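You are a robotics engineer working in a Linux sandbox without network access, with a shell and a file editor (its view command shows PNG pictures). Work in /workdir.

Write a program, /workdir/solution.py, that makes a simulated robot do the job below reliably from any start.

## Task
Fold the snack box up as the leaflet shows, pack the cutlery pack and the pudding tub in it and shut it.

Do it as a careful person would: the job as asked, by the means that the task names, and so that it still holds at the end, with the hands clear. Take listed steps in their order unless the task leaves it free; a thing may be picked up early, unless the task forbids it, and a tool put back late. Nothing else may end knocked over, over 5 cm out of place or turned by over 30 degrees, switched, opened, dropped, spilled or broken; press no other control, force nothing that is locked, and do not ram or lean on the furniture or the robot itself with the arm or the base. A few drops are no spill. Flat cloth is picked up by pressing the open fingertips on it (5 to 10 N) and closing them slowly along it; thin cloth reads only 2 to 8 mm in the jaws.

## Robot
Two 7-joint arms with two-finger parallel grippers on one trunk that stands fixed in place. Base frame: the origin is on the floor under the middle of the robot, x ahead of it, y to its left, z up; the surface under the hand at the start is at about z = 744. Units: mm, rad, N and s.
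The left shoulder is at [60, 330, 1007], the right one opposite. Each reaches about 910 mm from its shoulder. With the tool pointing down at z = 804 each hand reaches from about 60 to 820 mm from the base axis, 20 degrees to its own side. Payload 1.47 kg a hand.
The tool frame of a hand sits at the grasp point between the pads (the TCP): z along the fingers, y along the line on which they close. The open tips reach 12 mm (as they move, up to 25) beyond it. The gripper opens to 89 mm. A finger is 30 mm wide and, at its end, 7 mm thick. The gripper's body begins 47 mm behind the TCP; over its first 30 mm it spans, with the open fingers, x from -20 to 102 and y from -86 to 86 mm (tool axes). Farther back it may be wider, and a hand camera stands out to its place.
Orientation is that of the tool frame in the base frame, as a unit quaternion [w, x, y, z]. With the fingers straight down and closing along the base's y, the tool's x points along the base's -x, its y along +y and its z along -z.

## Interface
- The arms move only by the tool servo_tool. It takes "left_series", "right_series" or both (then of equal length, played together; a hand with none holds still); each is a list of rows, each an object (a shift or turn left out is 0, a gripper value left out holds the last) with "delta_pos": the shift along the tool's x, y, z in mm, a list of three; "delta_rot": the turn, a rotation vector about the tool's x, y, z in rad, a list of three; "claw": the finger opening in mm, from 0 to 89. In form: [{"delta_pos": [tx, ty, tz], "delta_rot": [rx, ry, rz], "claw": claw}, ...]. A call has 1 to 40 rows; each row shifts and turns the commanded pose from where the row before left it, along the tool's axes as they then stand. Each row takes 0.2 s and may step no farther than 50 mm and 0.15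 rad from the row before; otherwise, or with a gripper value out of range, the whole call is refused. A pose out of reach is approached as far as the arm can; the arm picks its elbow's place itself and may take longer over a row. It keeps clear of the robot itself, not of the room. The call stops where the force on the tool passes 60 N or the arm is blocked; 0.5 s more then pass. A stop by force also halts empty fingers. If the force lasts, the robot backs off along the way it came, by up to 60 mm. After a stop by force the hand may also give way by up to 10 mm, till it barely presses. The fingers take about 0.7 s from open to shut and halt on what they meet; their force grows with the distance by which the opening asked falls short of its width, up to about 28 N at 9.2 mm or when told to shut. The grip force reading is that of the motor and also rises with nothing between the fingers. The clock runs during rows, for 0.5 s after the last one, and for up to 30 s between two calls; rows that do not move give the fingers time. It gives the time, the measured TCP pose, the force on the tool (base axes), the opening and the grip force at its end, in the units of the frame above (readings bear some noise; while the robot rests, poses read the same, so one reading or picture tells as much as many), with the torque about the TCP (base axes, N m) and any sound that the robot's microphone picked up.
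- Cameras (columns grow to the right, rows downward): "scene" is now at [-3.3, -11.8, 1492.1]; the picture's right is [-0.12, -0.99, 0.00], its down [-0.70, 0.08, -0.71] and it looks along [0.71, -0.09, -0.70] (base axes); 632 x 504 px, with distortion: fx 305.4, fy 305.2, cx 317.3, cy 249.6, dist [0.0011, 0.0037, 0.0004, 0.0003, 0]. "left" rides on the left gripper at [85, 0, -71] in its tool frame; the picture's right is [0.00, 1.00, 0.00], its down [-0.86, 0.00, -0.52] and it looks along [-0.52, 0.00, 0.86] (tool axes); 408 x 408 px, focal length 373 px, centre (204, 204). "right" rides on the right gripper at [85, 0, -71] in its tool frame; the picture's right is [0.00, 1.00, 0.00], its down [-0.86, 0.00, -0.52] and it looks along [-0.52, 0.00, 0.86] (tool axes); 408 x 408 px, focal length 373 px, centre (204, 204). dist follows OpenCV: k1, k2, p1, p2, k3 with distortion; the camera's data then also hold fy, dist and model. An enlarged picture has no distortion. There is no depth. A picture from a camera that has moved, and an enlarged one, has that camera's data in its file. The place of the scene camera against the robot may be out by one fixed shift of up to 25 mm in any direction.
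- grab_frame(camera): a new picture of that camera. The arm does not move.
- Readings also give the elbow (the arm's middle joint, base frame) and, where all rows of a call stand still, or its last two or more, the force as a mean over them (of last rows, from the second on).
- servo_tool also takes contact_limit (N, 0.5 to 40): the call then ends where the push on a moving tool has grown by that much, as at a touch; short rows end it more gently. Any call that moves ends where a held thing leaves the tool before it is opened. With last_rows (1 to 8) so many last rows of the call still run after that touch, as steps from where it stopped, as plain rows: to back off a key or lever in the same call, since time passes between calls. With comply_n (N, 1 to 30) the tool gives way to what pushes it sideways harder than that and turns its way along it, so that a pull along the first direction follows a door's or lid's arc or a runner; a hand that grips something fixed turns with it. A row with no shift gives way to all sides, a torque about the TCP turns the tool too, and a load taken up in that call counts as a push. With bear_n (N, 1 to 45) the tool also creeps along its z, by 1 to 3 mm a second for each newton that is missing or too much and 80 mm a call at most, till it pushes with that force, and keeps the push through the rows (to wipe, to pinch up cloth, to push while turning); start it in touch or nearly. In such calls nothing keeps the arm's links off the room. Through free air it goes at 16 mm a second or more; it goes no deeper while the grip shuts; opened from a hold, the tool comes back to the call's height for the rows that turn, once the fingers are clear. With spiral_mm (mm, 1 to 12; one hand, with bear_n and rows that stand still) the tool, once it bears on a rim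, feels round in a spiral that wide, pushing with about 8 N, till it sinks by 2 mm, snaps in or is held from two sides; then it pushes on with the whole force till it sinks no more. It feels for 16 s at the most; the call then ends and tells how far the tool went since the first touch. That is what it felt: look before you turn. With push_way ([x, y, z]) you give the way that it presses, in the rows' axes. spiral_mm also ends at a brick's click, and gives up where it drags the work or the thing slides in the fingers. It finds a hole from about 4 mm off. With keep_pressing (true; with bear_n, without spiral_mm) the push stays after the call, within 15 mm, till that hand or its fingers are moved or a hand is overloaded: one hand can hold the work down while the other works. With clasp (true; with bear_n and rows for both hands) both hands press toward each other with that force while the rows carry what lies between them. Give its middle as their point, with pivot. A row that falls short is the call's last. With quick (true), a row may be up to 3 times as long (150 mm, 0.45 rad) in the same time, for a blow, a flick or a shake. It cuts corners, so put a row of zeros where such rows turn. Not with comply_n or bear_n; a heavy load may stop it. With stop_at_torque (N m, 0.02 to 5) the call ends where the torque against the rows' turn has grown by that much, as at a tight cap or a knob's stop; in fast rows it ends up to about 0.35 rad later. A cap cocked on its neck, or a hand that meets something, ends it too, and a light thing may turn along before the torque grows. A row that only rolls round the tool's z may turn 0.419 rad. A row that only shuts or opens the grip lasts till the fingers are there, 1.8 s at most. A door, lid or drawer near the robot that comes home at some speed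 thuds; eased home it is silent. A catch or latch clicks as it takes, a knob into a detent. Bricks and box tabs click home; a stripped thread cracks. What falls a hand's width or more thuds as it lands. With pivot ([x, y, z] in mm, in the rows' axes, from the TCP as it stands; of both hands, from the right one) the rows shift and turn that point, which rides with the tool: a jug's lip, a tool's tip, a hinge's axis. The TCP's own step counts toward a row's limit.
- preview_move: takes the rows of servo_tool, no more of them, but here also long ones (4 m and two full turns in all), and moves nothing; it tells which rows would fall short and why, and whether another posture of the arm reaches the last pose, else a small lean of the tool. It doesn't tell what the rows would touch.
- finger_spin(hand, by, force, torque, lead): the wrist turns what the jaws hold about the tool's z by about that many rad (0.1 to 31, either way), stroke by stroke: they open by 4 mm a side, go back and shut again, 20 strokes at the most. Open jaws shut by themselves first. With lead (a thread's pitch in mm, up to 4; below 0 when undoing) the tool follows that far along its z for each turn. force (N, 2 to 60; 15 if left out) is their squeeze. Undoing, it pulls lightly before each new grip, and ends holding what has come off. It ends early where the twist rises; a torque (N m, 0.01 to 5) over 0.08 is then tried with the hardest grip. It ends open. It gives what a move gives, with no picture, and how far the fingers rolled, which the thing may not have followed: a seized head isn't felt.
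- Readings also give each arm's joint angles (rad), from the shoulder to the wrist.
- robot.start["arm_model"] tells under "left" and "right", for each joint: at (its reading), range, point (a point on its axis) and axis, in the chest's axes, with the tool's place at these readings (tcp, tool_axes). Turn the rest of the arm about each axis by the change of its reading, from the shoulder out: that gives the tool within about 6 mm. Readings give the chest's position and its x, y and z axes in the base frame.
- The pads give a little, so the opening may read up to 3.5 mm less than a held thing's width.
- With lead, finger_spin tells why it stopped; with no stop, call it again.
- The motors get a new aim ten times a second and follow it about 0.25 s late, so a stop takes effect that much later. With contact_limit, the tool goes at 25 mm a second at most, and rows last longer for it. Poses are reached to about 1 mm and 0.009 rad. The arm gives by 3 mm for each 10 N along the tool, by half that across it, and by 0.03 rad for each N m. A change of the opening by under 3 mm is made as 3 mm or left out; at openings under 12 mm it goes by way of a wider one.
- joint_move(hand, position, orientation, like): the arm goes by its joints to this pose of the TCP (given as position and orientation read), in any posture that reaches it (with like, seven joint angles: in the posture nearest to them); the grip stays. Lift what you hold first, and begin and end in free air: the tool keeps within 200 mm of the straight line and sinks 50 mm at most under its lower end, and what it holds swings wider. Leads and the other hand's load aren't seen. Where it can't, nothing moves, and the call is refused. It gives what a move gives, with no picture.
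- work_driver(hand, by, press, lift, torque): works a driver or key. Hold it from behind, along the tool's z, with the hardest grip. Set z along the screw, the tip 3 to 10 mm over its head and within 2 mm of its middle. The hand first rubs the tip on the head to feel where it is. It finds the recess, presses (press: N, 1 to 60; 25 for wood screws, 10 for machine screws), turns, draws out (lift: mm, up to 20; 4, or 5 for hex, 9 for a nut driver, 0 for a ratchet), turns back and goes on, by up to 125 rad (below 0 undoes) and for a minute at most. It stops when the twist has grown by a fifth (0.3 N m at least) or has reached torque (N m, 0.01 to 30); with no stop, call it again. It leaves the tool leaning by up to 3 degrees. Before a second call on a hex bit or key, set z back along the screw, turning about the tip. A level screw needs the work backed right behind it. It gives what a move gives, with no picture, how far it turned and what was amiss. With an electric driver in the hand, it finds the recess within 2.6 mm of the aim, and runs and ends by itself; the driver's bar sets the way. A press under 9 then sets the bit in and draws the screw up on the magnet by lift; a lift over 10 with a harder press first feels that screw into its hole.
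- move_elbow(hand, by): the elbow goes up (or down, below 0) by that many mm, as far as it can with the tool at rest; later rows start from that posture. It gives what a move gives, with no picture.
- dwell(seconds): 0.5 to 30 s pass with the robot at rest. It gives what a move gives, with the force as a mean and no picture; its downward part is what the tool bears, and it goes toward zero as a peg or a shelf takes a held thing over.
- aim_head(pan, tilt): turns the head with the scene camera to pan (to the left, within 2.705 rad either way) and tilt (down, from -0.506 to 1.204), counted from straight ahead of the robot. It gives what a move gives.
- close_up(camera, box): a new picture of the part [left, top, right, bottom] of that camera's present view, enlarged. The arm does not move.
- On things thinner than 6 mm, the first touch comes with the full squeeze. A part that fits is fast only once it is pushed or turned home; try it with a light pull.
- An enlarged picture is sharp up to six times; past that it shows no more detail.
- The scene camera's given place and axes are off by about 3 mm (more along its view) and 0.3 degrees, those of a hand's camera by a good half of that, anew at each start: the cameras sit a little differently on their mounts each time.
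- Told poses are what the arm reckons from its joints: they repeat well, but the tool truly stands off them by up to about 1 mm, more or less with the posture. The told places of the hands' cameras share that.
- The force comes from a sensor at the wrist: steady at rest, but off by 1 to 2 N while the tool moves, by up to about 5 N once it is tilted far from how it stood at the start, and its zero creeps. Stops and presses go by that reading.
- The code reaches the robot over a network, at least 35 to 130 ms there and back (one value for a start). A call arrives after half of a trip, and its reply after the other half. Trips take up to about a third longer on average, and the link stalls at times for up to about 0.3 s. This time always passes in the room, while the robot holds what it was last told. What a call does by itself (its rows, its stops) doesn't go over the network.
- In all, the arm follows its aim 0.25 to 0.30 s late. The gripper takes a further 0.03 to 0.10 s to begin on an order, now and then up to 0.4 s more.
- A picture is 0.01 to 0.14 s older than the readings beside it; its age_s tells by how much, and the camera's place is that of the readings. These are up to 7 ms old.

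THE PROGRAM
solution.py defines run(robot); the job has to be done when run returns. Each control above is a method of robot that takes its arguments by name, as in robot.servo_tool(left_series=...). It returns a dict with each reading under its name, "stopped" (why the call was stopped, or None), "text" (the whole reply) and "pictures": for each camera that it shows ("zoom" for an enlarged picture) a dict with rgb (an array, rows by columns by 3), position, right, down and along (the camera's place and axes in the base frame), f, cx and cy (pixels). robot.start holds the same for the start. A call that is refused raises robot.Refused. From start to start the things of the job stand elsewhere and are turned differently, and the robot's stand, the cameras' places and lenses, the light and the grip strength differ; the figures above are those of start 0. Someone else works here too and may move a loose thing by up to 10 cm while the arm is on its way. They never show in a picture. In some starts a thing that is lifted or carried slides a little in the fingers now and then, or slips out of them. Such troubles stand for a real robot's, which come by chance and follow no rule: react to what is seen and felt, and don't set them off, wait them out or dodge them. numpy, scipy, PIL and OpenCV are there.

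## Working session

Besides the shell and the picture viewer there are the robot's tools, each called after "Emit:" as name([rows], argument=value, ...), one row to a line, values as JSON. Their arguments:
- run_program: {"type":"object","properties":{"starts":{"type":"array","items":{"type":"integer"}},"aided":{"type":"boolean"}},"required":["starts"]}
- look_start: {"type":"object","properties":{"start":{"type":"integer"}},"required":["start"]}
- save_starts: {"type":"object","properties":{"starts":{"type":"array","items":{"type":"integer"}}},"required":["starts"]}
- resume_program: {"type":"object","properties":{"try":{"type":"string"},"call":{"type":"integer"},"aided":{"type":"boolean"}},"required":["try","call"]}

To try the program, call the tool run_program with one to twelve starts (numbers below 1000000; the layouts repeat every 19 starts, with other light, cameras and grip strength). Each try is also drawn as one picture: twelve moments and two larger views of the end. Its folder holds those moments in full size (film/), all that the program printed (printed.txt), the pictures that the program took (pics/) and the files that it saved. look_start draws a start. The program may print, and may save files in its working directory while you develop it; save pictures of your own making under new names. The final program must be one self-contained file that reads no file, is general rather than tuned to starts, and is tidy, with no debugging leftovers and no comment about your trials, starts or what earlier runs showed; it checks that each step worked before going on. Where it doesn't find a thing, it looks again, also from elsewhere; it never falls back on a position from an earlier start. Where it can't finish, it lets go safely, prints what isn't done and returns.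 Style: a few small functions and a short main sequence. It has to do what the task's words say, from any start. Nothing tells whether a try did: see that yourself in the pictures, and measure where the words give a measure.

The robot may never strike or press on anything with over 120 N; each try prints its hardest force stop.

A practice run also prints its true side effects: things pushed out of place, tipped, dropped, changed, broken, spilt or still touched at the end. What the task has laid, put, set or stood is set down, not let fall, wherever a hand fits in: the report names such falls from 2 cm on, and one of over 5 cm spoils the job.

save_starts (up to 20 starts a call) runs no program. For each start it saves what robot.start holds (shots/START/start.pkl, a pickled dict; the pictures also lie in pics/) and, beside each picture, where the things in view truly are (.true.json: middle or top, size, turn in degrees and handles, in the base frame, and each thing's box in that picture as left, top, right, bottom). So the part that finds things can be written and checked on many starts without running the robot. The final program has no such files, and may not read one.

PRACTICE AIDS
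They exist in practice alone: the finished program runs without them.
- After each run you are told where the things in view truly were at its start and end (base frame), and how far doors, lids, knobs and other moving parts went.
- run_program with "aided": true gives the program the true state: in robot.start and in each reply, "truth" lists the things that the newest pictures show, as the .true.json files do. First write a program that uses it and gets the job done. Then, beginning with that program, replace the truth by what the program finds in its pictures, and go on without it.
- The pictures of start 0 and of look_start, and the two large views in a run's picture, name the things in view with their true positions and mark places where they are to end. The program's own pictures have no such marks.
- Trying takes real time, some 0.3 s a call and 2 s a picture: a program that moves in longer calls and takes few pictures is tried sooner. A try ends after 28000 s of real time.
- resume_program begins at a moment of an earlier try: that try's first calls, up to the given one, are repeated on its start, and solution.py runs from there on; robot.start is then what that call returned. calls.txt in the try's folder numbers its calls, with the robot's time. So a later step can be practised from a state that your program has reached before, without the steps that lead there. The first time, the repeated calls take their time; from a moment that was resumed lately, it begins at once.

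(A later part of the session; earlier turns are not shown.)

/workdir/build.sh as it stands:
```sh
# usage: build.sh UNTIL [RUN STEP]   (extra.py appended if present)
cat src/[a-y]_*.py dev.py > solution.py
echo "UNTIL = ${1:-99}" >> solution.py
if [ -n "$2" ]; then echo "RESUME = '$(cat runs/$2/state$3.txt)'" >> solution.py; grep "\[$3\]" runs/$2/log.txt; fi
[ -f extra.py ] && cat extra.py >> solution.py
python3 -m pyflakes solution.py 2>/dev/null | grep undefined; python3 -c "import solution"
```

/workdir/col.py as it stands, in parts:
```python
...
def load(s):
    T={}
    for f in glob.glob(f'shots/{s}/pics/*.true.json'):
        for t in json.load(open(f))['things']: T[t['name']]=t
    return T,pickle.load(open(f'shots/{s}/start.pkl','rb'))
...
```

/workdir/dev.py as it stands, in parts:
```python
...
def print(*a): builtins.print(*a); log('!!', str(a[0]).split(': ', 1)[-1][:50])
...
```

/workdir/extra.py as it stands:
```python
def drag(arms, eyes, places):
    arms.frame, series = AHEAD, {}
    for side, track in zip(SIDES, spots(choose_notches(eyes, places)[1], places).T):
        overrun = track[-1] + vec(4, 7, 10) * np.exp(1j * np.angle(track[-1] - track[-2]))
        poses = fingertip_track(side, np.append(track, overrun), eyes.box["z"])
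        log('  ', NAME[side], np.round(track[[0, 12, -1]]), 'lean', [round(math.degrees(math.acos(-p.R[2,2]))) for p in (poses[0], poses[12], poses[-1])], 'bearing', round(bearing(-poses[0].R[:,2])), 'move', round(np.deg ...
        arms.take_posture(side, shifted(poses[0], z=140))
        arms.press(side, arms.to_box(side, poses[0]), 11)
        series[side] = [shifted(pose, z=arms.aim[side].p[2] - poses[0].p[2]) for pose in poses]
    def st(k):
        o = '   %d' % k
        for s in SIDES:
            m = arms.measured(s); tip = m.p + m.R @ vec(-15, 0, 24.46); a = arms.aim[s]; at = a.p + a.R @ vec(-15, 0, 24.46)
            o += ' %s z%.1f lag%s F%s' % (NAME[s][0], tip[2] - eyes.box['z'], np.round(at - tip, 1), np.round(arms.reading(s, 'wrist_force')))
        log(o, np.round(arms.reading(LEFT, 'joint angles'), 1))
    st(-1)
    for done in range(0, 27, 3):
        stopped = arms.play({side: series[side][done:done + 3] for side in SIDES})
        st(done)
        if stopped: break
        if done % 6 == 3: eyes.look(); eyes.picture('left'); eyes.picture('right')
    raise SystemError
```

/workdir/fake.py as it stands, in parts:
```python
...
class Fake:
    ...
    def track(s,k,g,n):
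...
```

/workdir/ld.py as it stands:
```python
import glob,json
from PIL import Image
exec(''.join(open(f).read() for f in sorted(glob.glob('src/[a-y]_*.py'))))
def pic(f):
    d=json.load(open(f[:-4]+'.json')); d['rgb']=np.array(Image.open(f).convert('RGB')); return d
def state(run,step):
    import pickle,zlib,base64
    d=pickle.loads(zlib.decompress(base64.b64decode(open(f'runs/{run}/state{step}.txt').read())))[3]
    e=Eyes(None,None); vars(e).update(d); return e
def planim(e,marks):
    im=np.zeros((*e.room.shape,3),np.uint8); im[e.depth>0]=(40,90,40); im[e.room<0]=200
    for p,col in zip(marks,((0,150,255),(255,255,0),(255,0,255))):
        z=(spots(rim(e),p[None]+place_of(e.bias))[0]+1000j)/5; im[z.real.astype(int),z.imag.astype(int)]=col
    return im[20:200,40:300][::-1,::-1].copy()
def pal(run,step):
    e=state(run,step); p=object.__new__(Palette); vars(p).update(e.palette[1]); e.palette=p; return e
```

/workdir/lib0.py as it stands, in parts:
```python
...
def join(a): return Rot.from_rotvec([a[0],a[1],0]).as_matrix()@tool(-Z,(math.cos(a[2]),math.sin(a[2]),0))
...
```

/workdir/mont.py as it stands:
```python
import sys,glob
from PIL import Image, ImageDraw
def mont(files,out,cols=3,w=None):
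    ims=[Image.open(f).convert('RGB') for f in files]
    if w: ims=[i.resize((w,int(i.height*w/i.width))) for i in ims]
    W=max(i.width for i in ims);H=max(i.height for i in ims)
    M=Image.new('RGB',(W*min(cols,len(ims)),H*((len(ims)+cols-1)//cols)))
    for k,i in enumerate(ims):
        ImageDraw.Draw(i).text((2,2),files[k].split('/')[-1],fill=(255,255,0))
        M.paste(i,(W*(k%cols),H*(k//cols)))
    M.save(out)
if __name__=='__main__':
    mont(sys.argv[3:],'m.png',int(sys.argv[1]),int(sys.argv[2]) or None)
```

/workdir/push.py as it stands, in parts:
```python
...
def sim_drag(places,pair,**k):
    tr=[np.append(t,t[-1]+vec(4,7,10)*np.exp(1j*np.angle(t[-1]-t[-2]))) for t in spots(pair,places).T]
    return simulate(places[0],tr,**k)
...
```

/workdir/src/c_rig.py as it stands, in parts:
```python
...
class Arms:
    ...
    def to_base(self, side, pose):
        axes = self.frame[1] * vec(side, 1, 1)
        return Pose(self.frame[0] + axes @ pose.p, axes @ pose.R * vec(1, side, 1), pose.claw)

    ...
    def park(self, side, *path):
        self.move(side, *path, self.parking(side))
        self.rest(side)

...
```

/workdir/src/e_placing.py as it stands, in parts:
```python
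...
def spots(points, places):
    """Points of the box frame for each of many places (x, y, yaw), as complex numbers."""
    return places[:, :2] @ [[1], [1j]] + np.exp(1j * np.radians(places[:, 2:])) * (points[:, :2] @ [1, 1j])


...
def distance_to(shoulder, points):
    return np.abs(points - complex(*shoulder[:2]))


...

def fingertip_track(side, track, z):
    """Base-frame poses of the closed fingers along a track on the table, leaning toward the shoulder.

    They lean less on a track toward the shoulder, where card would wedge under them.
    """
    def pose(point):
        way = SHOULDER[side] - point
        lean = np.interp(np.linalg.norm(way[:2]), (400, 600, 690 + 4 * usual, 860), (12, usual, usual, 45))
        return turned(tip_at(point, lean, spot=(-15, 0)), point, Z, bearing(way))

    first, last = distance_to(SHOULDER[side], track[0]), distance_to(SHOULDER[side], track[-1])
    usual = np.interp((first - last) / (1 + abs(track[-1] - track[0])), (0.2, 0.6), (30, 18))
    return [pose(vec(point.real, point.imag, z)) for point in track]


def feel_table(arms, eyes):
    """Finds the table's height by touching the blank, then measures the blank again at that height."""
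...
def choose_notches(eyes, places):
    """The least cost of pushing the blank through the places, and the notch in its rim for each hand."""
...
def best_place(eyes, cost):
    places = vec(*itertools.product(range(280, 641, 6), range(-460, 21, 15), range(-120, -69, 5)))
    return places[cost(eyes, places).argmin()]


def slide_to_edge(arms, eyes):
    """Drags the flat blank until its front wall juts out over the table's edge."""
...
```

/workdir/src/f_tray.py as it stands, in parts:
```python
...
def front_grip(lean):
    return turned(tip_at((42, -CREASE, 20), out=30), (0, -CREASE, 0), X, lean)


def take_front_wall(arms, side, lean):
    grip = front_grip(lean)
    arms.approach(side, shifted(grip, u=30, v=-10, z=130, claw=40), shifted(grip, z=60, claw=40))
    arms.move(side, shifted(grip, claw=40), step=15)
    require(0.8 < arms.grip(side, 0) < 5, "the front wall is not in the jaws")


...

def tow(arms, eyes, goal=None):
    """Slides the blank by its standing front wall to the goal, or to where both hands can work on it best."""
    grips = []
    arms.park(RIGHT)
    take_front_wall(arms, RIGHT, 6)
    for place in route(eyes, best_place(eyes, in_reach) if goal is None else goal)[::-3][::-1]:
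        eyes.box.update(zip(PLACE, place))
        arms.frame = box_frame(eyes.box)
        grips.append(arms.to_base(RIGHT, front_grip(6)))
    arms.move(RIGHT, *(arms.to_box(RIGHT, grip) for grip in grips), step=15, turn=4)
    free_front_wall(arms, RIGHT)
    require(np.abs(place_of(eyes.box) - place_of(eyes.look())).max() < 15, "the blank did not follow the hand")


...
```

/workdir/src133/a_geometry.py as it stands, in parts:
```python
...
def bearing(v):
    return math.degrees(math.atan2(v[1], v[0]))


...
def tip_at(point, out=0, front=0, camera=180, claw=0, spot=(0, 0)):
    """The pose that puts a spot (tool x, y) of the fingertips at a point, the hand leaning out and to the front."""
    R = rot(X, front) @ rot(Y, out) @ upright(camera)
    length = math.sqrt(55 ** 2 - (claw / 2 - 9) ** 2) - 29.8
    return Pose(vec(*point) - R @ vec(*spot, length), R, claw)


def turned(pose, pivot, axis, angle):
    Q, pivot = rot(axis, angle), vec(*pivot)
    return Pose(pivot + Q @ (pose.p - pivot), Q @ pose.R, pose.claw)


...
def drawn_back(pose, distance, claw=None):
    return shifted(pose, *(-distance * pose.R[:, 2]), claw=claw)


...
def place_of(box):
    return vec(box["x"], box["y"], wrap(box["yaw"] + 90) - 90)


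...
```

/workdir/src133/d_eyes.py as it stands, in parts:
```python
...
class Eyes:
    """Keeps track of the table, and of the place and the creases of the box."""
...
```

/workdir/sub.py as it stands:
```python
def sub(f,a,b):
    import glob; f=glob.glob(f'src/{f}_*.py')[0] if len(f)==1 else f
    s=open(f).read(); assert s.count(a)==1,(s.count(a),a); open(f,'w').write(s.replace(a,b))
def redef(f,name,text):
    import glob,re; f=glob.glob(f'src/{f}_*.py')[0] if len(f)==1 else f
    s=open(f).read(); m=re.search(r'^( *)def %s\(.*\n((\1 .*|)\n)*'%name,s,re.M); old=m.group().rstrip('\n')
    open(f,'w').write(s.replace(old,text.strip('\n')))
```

```bash
cd /workdir && cat runs/134_start104/log.txt | head -24; ls runs/134_start104/pics | grep png | tr '\n' ' '
```

```text
#17 t=0 [3] raise the front wall
  box 439 -170 -30.8 err 0.1 0.5 0.2 z0.5
  route to [ 340. -190.  -90.] 53 [ 70. 131.] 0
   right [616.-194.j 583.-240.j 410.-355.j] lean [17, 16, 12] bearing -166 move -123
   left [392.+11.j 413.+12.j 471.-57.j] lean [17, 19, 28] bearing 136 move 12
   -1 r z-0.8 lag[-1.8 -0.4 -6.3] F[-1. -1. 10.] l z-0.5 lag[-2.3  2.3 -6.7] F[-0.  2. 10.] [ 0.7  0.3  0.   2.5 -0.   0.   0. ]
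   0 r z-0.7 lag[-2.9 -4.  -6.4] F[2. 4. 7.] l z-0.1 lag[ 2.4  2.4 -7. ] F[-7.  3. 13.] [ 0.7  0.3  0.   2.5 -0.   0.1  0. ]
   3 r z-0.7 lag[-3.8 -5.5 -6.4] F[3. 5. 7.] l z-0.5 lag[ 2.1  3.6 -6.7] F[-7.  1. 12.] [ 0.7  0.3  0.   2.5 -0.   0.1  0. ]
  box 436 -171 -31.7 err 0.1 0.7 0.2 z0.5
   6 r z0.2 lag[-4.2 -6.2 -7.3] F[3. 6. 8.] l z-0.2 lag[ 2.6  3.8 -6.9] F[-8.  0. 12.] [ 0.7  0.3  0.1  2.5 -0.   0.   0. ]
   9 r z0.8 lag[-4.5 -6.9 -7.9] F[4. 7. 8.] l z-0.1 lag[ 3.1  3.8 -7. ] F[-8.  0. 13.] [ 0.7  0.3  0.   2.5 -0.   0.   0. ]
  box 425 -174 -37.4 err 0.5 0.1 0.1 z0.5
   12 r z1.1 lag[-4.5 -4.4 -8.2] F[ 2.  4. 10.] l z-0.5 lag[ 6.5  2.7 -6.7] F[-15.   3.  16.] [ 0.7  0.3  0.   2.5 -0.   0.   0. ]
   15 r z1.3 lag[-5.  -3.1 -8.4] F[4. 3. 9.] l z-0.5 lag[ 9.3  1.  -6.6] F[-19.   6.  18.] [ 0.7  0.3  0.   2.5 -0.   0.1  0. ]
  box 425 -174 -38.5 err -0.3 0.4 -0.0 z0.5
   18 r z1.3 lag[-5.6 -3.2 -8.4] F[ 4.  3. 10.] l z1.3 lag[ 1.7  2.3 -8.4] F[-7.  4. 15.] [ 0.7  0.3  0.   2.4 -0.   0.   0. ]
   21 r z1.1 lag[-6.9 -3.6 -8.2] F[ 4.  3. 10.] l z1.2 lag[ 1.   2.1 -8.4] F[-7.  3. 14.] [ 0.7  0.3  0.   2.4 -0.   0.   0. ]
  box 426 -175 -39.5 err -0.4 0.8 -0.2 z0.5
   24 r z1.2 lag[-7.  -3.6 -8.3] F[ 5.  4. 11.] l z1.4 lag[ 1.   1.2 -8.5] F[-7.  4. 15.] [ 0.7  0.3  0.   2.4 -0.   0.   0. ]
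ep)
              ~~~~~~~^^^^^^^^^^^^^^^^^^^
  File "solution.py", line 1467, in attempt
    step(arms, eyes, *details)
    ~~~~^^^^^^^^^^^^^^^^^^^^^^
023_zoom.png 027_zoom.png 028_scene.png 047_zoom.png 048_left.png 049_right.png 053_zoom.png 054_zoom.png 055_left.png 056_right.png 059_zoom.png 060_left.png 061_right.png 065_zoom.png 066_left.png 067_right.png 
```

```bash
cd /workdir && P=runs/134_start104/pics; python3 mont.py 4 408 $P/048_left.png $P/055_left.png $P/060_left.png $P/066_left.png $P/049_right.png $P/056_right.png $P/061_right.png $P/067_right.png
```

```text
(no output)
```

View /workdir/m.png

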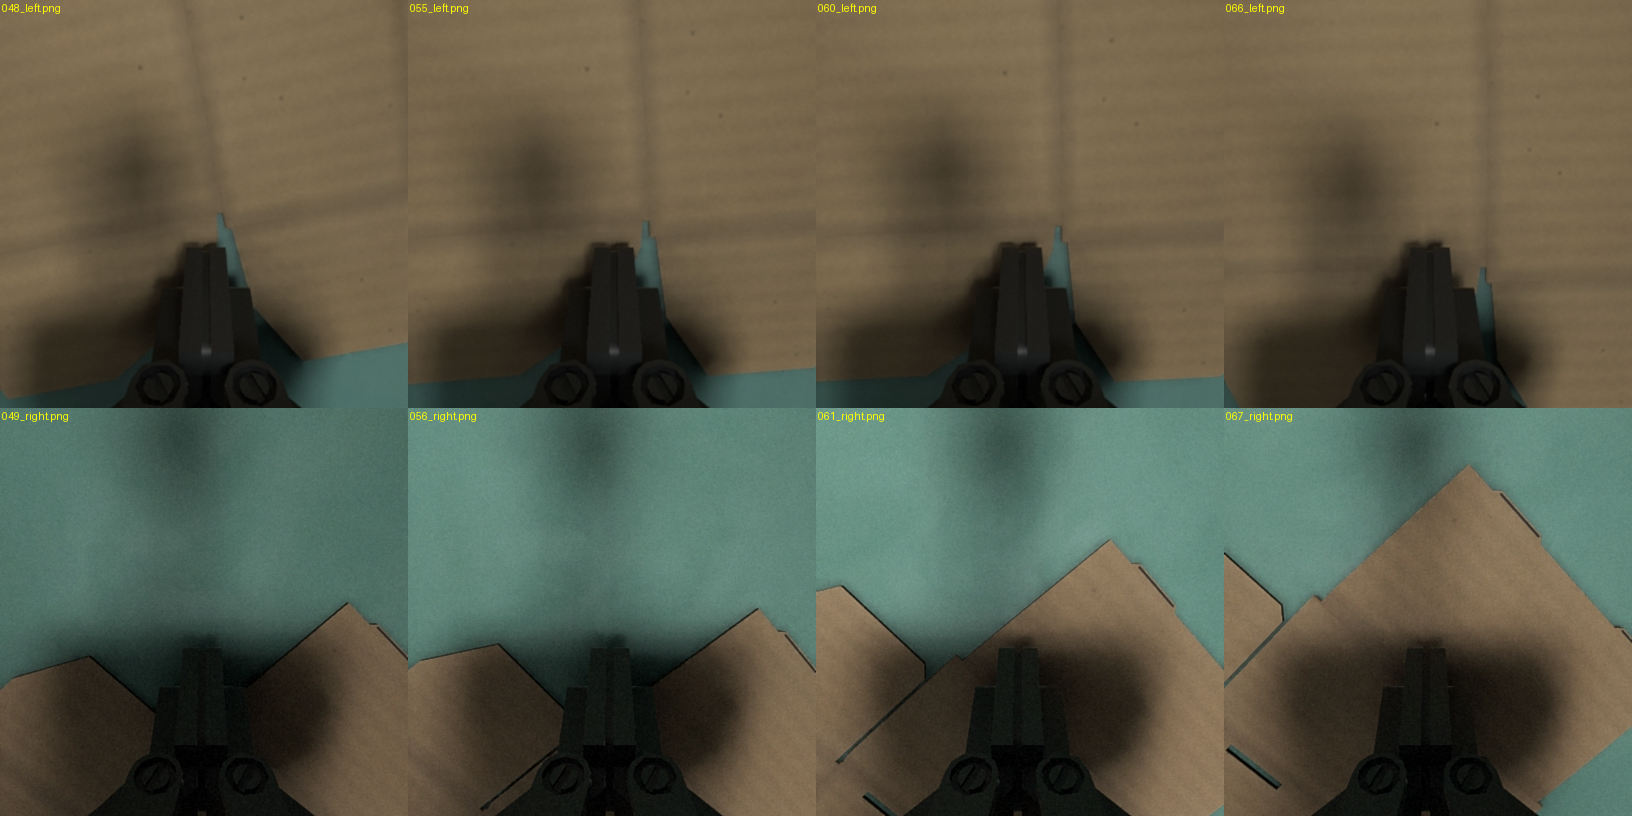

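```bash
cd /workdir && cat > t27.py <<'EOF'
from push import *
import pickle
from multiprocessing import Pool
S=pickle.load(open('lay19.pkl','rb'))
def job(s):
    e=Eyes(None,None); vars(e).update(S[s]); e.box=dict(e.box); o=[]
    def drag_(arms,eyes,places):
        n=choose_notches(e,places)[1]; e.got=sim_drag(places,n,mu=.3,r=4); t=''
        for side,tr,k in zip(SIDES,spots(n,places).T,n):
            d=distance_to(SHOULDER[side],tr); t+=' %s%d %d>%d %.1f'%(NAME[side][0],k[1],d[0],d[-1],(d[0]-d[-1])/(1+abs(tr[-1]-tr[0])))
        o.append(t)
    g=slide_to_edge.__globals__; g.update(drag=drag_,overview=lambda *a:0,get_ready=lambda *a:0,search_table=lambda *a:[0]); e.look=lambda:e.box.update(zip(PLACE,e.got))
    p=place_of(e.box); goal=best_place(e,at_edge)
    try: slide_to_edge(None,e)
    except Setback: o.append('FAIL')
    w=spots(drawn_back(front_grip(6),WRIST).p[None],goal[None])[0,0]
    return '%d %s>%s w%d '%(s,p.round(),goal,distance_to(SHOULDER[RIGHT],w))+' |'.join(o)
print('\n'.join(Pool(4).map(job,sorted(S))))
for p in ((334,-155,-87),(346,-190,-90),(353,-173,-84.5)):
    w=spots(drawn_back(front_grip(6),WRIST).p[None],vec(p))[0,0]; print(p,w,distance_to(SHOULDER[RIGHT],w),drawn_back(front_grip(6),WRIST).p)
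EOF
python3 t27.py
```

```text
0 [ 567. -162.  -94.]>[ 508. -130. -110.] w320  r70 564>457 1.0 l131 745>724 0.6 | r70 564>457 1.0 l131 745>724 0.6 | r70 564>457 1.0 l131 745>724 0.6 | r70 564>457 1.0 l131 745>724 0.6 | r70 564>457 1.0 l131 745>724 0.6 | r70 564>457 1.0 l131 745>724 0.6 |FAIL
1 [ 441. -171.  -68.]>[ 400. -160.  -95.] w242  r70 508>395 1.0 l131 560>607 -0.9 | r70 508>395 1.0 l131 560>607 -0.9 | r70 508>395 1.0 l131 560>607 -0.9 | r70 508>395 1.0 l131 560>607 -0.9 | r70 508>395 1.0 l131 560>607 -0.9 | r70 508>395 1.0 l131 560>607 -0.9 |FAIL
2 [ 509. -138.  -66.]>[ 448. -160.  -95.] w290  r70 584>443 0.9 l70 531>577 -0.9 | r70 584>443 0.9 l70 531>577 -0.9 | r70 584>443 0.9 l70 531>577 -0.9 | r70 584>443 0.9 l70 531>577 -0.9 | r70 584>443 0.9 l70 531>577 -0.9 | r70 584>443 0.9 l70 531>577 -0.9 |FAIL
3 [ 549. -225. -104.]>[ 466. -175. -100.] w295  r70 522>446 0.9 l70 724>615 1.0 | r70 522>446 0.9 l70 724>615 1.0 | r70 522>446 0.9 l70 724>615 1.0 | r70 522>446 0.9 l70 724>615 1.0 | r70 522>446 0.9 l70 724>615 1.0 | r70 522>446 0.9 l70 724>615 1.0 |FAIL
4 [ 522. -176.  -95.]>[ 436. -160. -110.] w244  r70 516>385 1.0 l70 647>614 0.7 | r70 516>385 1.0 l70 647>614 0.7 | r70 516>385 1.0 l70 647>614 0.7 | r70 516>385 1.0 l70 647>614 0.7 | r70 516>385 1.0 l70 647>614 0.7 | r70 516>385 1.0 l70 647>614 0.7 |FAIL
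5 [ 550. -377. -106.]>[ 538. -250. -100.] w373  r70 559>526 0.2 l70 828>718 0.8 | r70 559>526 0.2 l70 828>718 0.8 | r70 559>526 0.2 l70 828>718 0.8 | r70 559>526 0.2 l70 828>718 0.8 | r70 559>526 0.2 l70 828>718 0.8 | r70 559>526 0.2 l70 828>718 0.8 |FAIL
6 [430. -80. -77.]>[352. -85. -90.] w223  r70 486>370 1.0 l131 530>508 0.4 | r70 486>370 1.0 l131 530>508 0.4 | r70 486>370 1.0 l131 530>508 0.4 | r70 486>370 1.0 l131 530>508 0.4 | r70 486>370 1.0 l131 530>508 0.4 | r70 486>370 1.0 l131 530>508 0.4 |FAIL
7 [ 558. -282.  -84.]>[ 472. -250.  -90.] w340  r70 593>489 1.0 l70 706>636 0.9 | r70 593>489 1.0 l70 706>636 0.9 | r70 593>489 1.0 l70 706>636 0.9 | r70 593>489 1.0 l70 706>636 0.9 | r70 593>489 1.0 l70 706>636 0.9 | r70 593>489 1.0 l70 706>636 0.9 |FAIL
8 [ 563.  -78. -114.]>[ 514. -145.  -90.] w371  r131 572>587 -0.5 l70 696>608 0.8 | r131 572>587 -0.5 l70 696>608 0.8 | r131 572>587 -0.5 l70 696>608 0.8 | r131 572>587 -0.5 l70 696>608 0.8 | r131 572>587 -0.5 l70 696>608 0.8 | r131 572>587 -0.5 l70 696>608 0.8 |FAIL
9 [ 439. -170.  -31.]>[ 352. -175.  -85.] w224  r70 573>376 0.9 l131 460>547 -1.0 | r70 573>376 0.9 l131 460>547 -1.0 | r70 573>376 0.9 l131 460>547 -1.0 | r70 573>376 0.9 l131 460>547 -1.0 | r70 573>376 0.9 l131 460>547 -1.0 | r70 573>376 0.9 l131 460>547 -1.0 |FAIL
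10 [ 492. -202.  -92.]>[ 394. -175.  -95.] w236  r70 497>389 1.0 l70 629>543 0.9 | r70 497>389 1.0 l70 629>543 0.9 | r70 497>389 1.0 l70 629>543 0.9 | r70 497>389 1.0 l70 629>543 0.9 | r70 497>389 1.0 l70 629>543 0.9 | r70 497>389 1.0 l70 629>543 0.9 |FAIL
11 [ 316. -557.  -83.]>[ 328. -370. -115.] w198  r70 515>341 0.9 l131 826>774 0.4 | r70 515>341 0.9 l131 826>774 0.4 | r70 515>341 0.9 l131 826>774 0.4 | r70 515>341 0.9 l131 826>774 0.4 | r70 515>341 0.9 l131 826>774 0.4 | r70 515>341 0.9 l131 826>774 0.4 |FAIL
12 [ 619. -158. -179.]>[ 502. -175. -100.] w331  r131 428>508 -0.5 l-70 834>682 0.9 | r131 428>508 -0.5 l-70 834>682 0.9 | r131 428>508 -0.5 l-70 834>682 0.9 | r131 428>508 -0.5 l-70 834>682 0.9 | r131 428>508 -0.5 l-70 834>682 0.9 | r131 428>508 -0.5 l-70 834>682 0.9 |FAIL
13 [ 574. -301. -169.]>[ 430. -265. -100.] w272  r131 428>499 -0.7 l-70 847>699 0.8 | r131 428>499 -0.7 l-70 847>699 0.8 | r131 428>499 -0.7 l-70 847>699 0.8 | r131 428>499 -0.7 l-70 847>699 0.8 | r131 428>499 -0.7 l-70 847>699 0.8 | r131 428>499 -0.7 l-70 847>699 0.8 |FAIL
14 [ 595. -206.  -66.]>[ 490. -160.  -85.] w361  r70 666>514 1.0 l70 639>581 1.0 | r70 666>514 1.0 l70 639>581 1.0 | r70 666>514 1.0 l70 639>581 1.0 | r70 666>514 1.0 l70 639>581 1.0 | r70 666>514 1.0 l70 639>581 1.0 | r70 666>514 1.0 l70 639>581 1.0 |FAIL
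15 [567. -64. -82.]>[ 550. -160.  -80.] w437  r70 609>587 0.2 l70 597>616 -0.2 | r70 609>587 0.2 l70 597>616 -0.2 | r70 609>587 0.2 l70 597>616 -0.2 | r70 609>587 0.2 l70 597>616 -0.2 | r70 609>587 0.2 l70 597>616 -0.2 | r70 609>587 0.2 l70 597>616 -0.2 |FAIL
16 [ 623. -346.  -43.]>[ 544. -310.  -75.] w475  r70 735>606 0.9 l131 739>748 -0.3 | r70 735>606 0.9 l131 739>748 -0.3 | r70 735>606 0.9 l131 739>748 -0.3 | r70 735>606 0.9 l131 739>748 -0.3 | r70 735>606 0.9 l131 739>748 -0.3 | r70 735>606 0.9 l131 739>748 -0.3 |FAIL
17 [ 595. -289. -127.]>[ 526. -250. -100.] w361  r-70 383>434 -0.5 l-70 728>723 0.1 | r-70 383>434 -0.5 l-70 728>723 0.1 | r-70 383>434 -0.5 l-70 728>723 0.1 | r-70 383>434 -0.5 l-70 728>723 0.1 | r-70 383>434 -0.5 l-70 728>723 0.1 | r-70 383>434 -0.5 l-70 728>723 0.1 |FAIL
18 [ 558. -193. -100.]>[ 490. -190. -105.] w306  r70 538>456 1.0 l70 704>659 0.8 | r70 538>456 1.0 l70 704>659 0.8 | r70 538>456 1.0 l70 704>659 0.8 | r70 538>456 1.0 l70 704>659 0.8 | r70 538>456 1.0 l70 704>659 0.8 | r70 538>456 1.0 l70 704>659 0.8 |FAIL
(334, -155, -87) (259.667284436079-325.8537427982296j) 199.71033003543235 [166.72931993 -83.17263917 234.74448109]
(346, -190, -90) (262.8273608323262-356.7293199325011j) 204.58102269335896 [166.72931993 -83.17263917 234.74448109]
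(353, -173, -84.5) (286.1905683004481-346.9334754072754j) 226.8235344435151 [166.72931993 -83.17263917 234.74448109]
```

```bash
cd /workdir && cat > ed.py <<'EOF'
from sub import *
redef('e','fingertip_track','''def fingertip_track(side, track, z):
    """Base-frame poses of the closed fingers along a track on the table, leaning toward the shoulder.

    Lest card wedge under them, they lean less on a track toward the shoulder, and trail on a near one away from it.
    """
    def pose(point, lean):
        return turned(tip_at(point, lean, spot=(-15 * np.sign(lean), 0)), point, Z, bearing(SHOULDER[side] - point))

    reach = distance_to(SHOULDER[side], np.array(track))
    inward = (reach[0] - reach[-1]) / (1 + abs(track[-1] - track[0]))
    usual = np.interp(inward, (0.2, 0.6), (30, 18))
    leans = np.interp(reach, (400, 600, 690 + 4 * usual, 860), (12, usual, usual, 45))
    if inward < -0.45 and reach.max() < 590:
        leans[:] = -14
    return [pose(vec(point.real, point.imag, z), lean) for point, lean in zip(track, leans)]
''')
sub('f','''    grips = []
    arms.park(RIGHT)
    take_front_wall(arms, RIGHT, 6)''','''    grips = []
    arms.park(RIGHT)
    take_front_wall(arms, RIGHT, towing_lean(arms))''')
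sub('f','''grips.append(arms.to_base(RIGHT, front_grip(6)))''','''grips.append(arms.to_base(RIGHT, front_grip(towing_lean(arms))))''')
sub('f','''def tow(arms, eyes, goal=None):''','''def towing_lean(arms):
    """The lean of the grip on the front wall that keeps the wrist far enough from the shoulder."""
    wrist = drawn_back(arms.to_base(RIGHT, front_grip(6)), WRIST).p
    return np.interp(np.linalg.norm((wrist - SHOULDER[RIGHT])[:2]), (175, 235), (-8, 6))


def tow(arms, eyes, goal=None):''')
EOF
python3 ed.py; rm extra.py; sh build.sh 4
```

```text
(no output)
```

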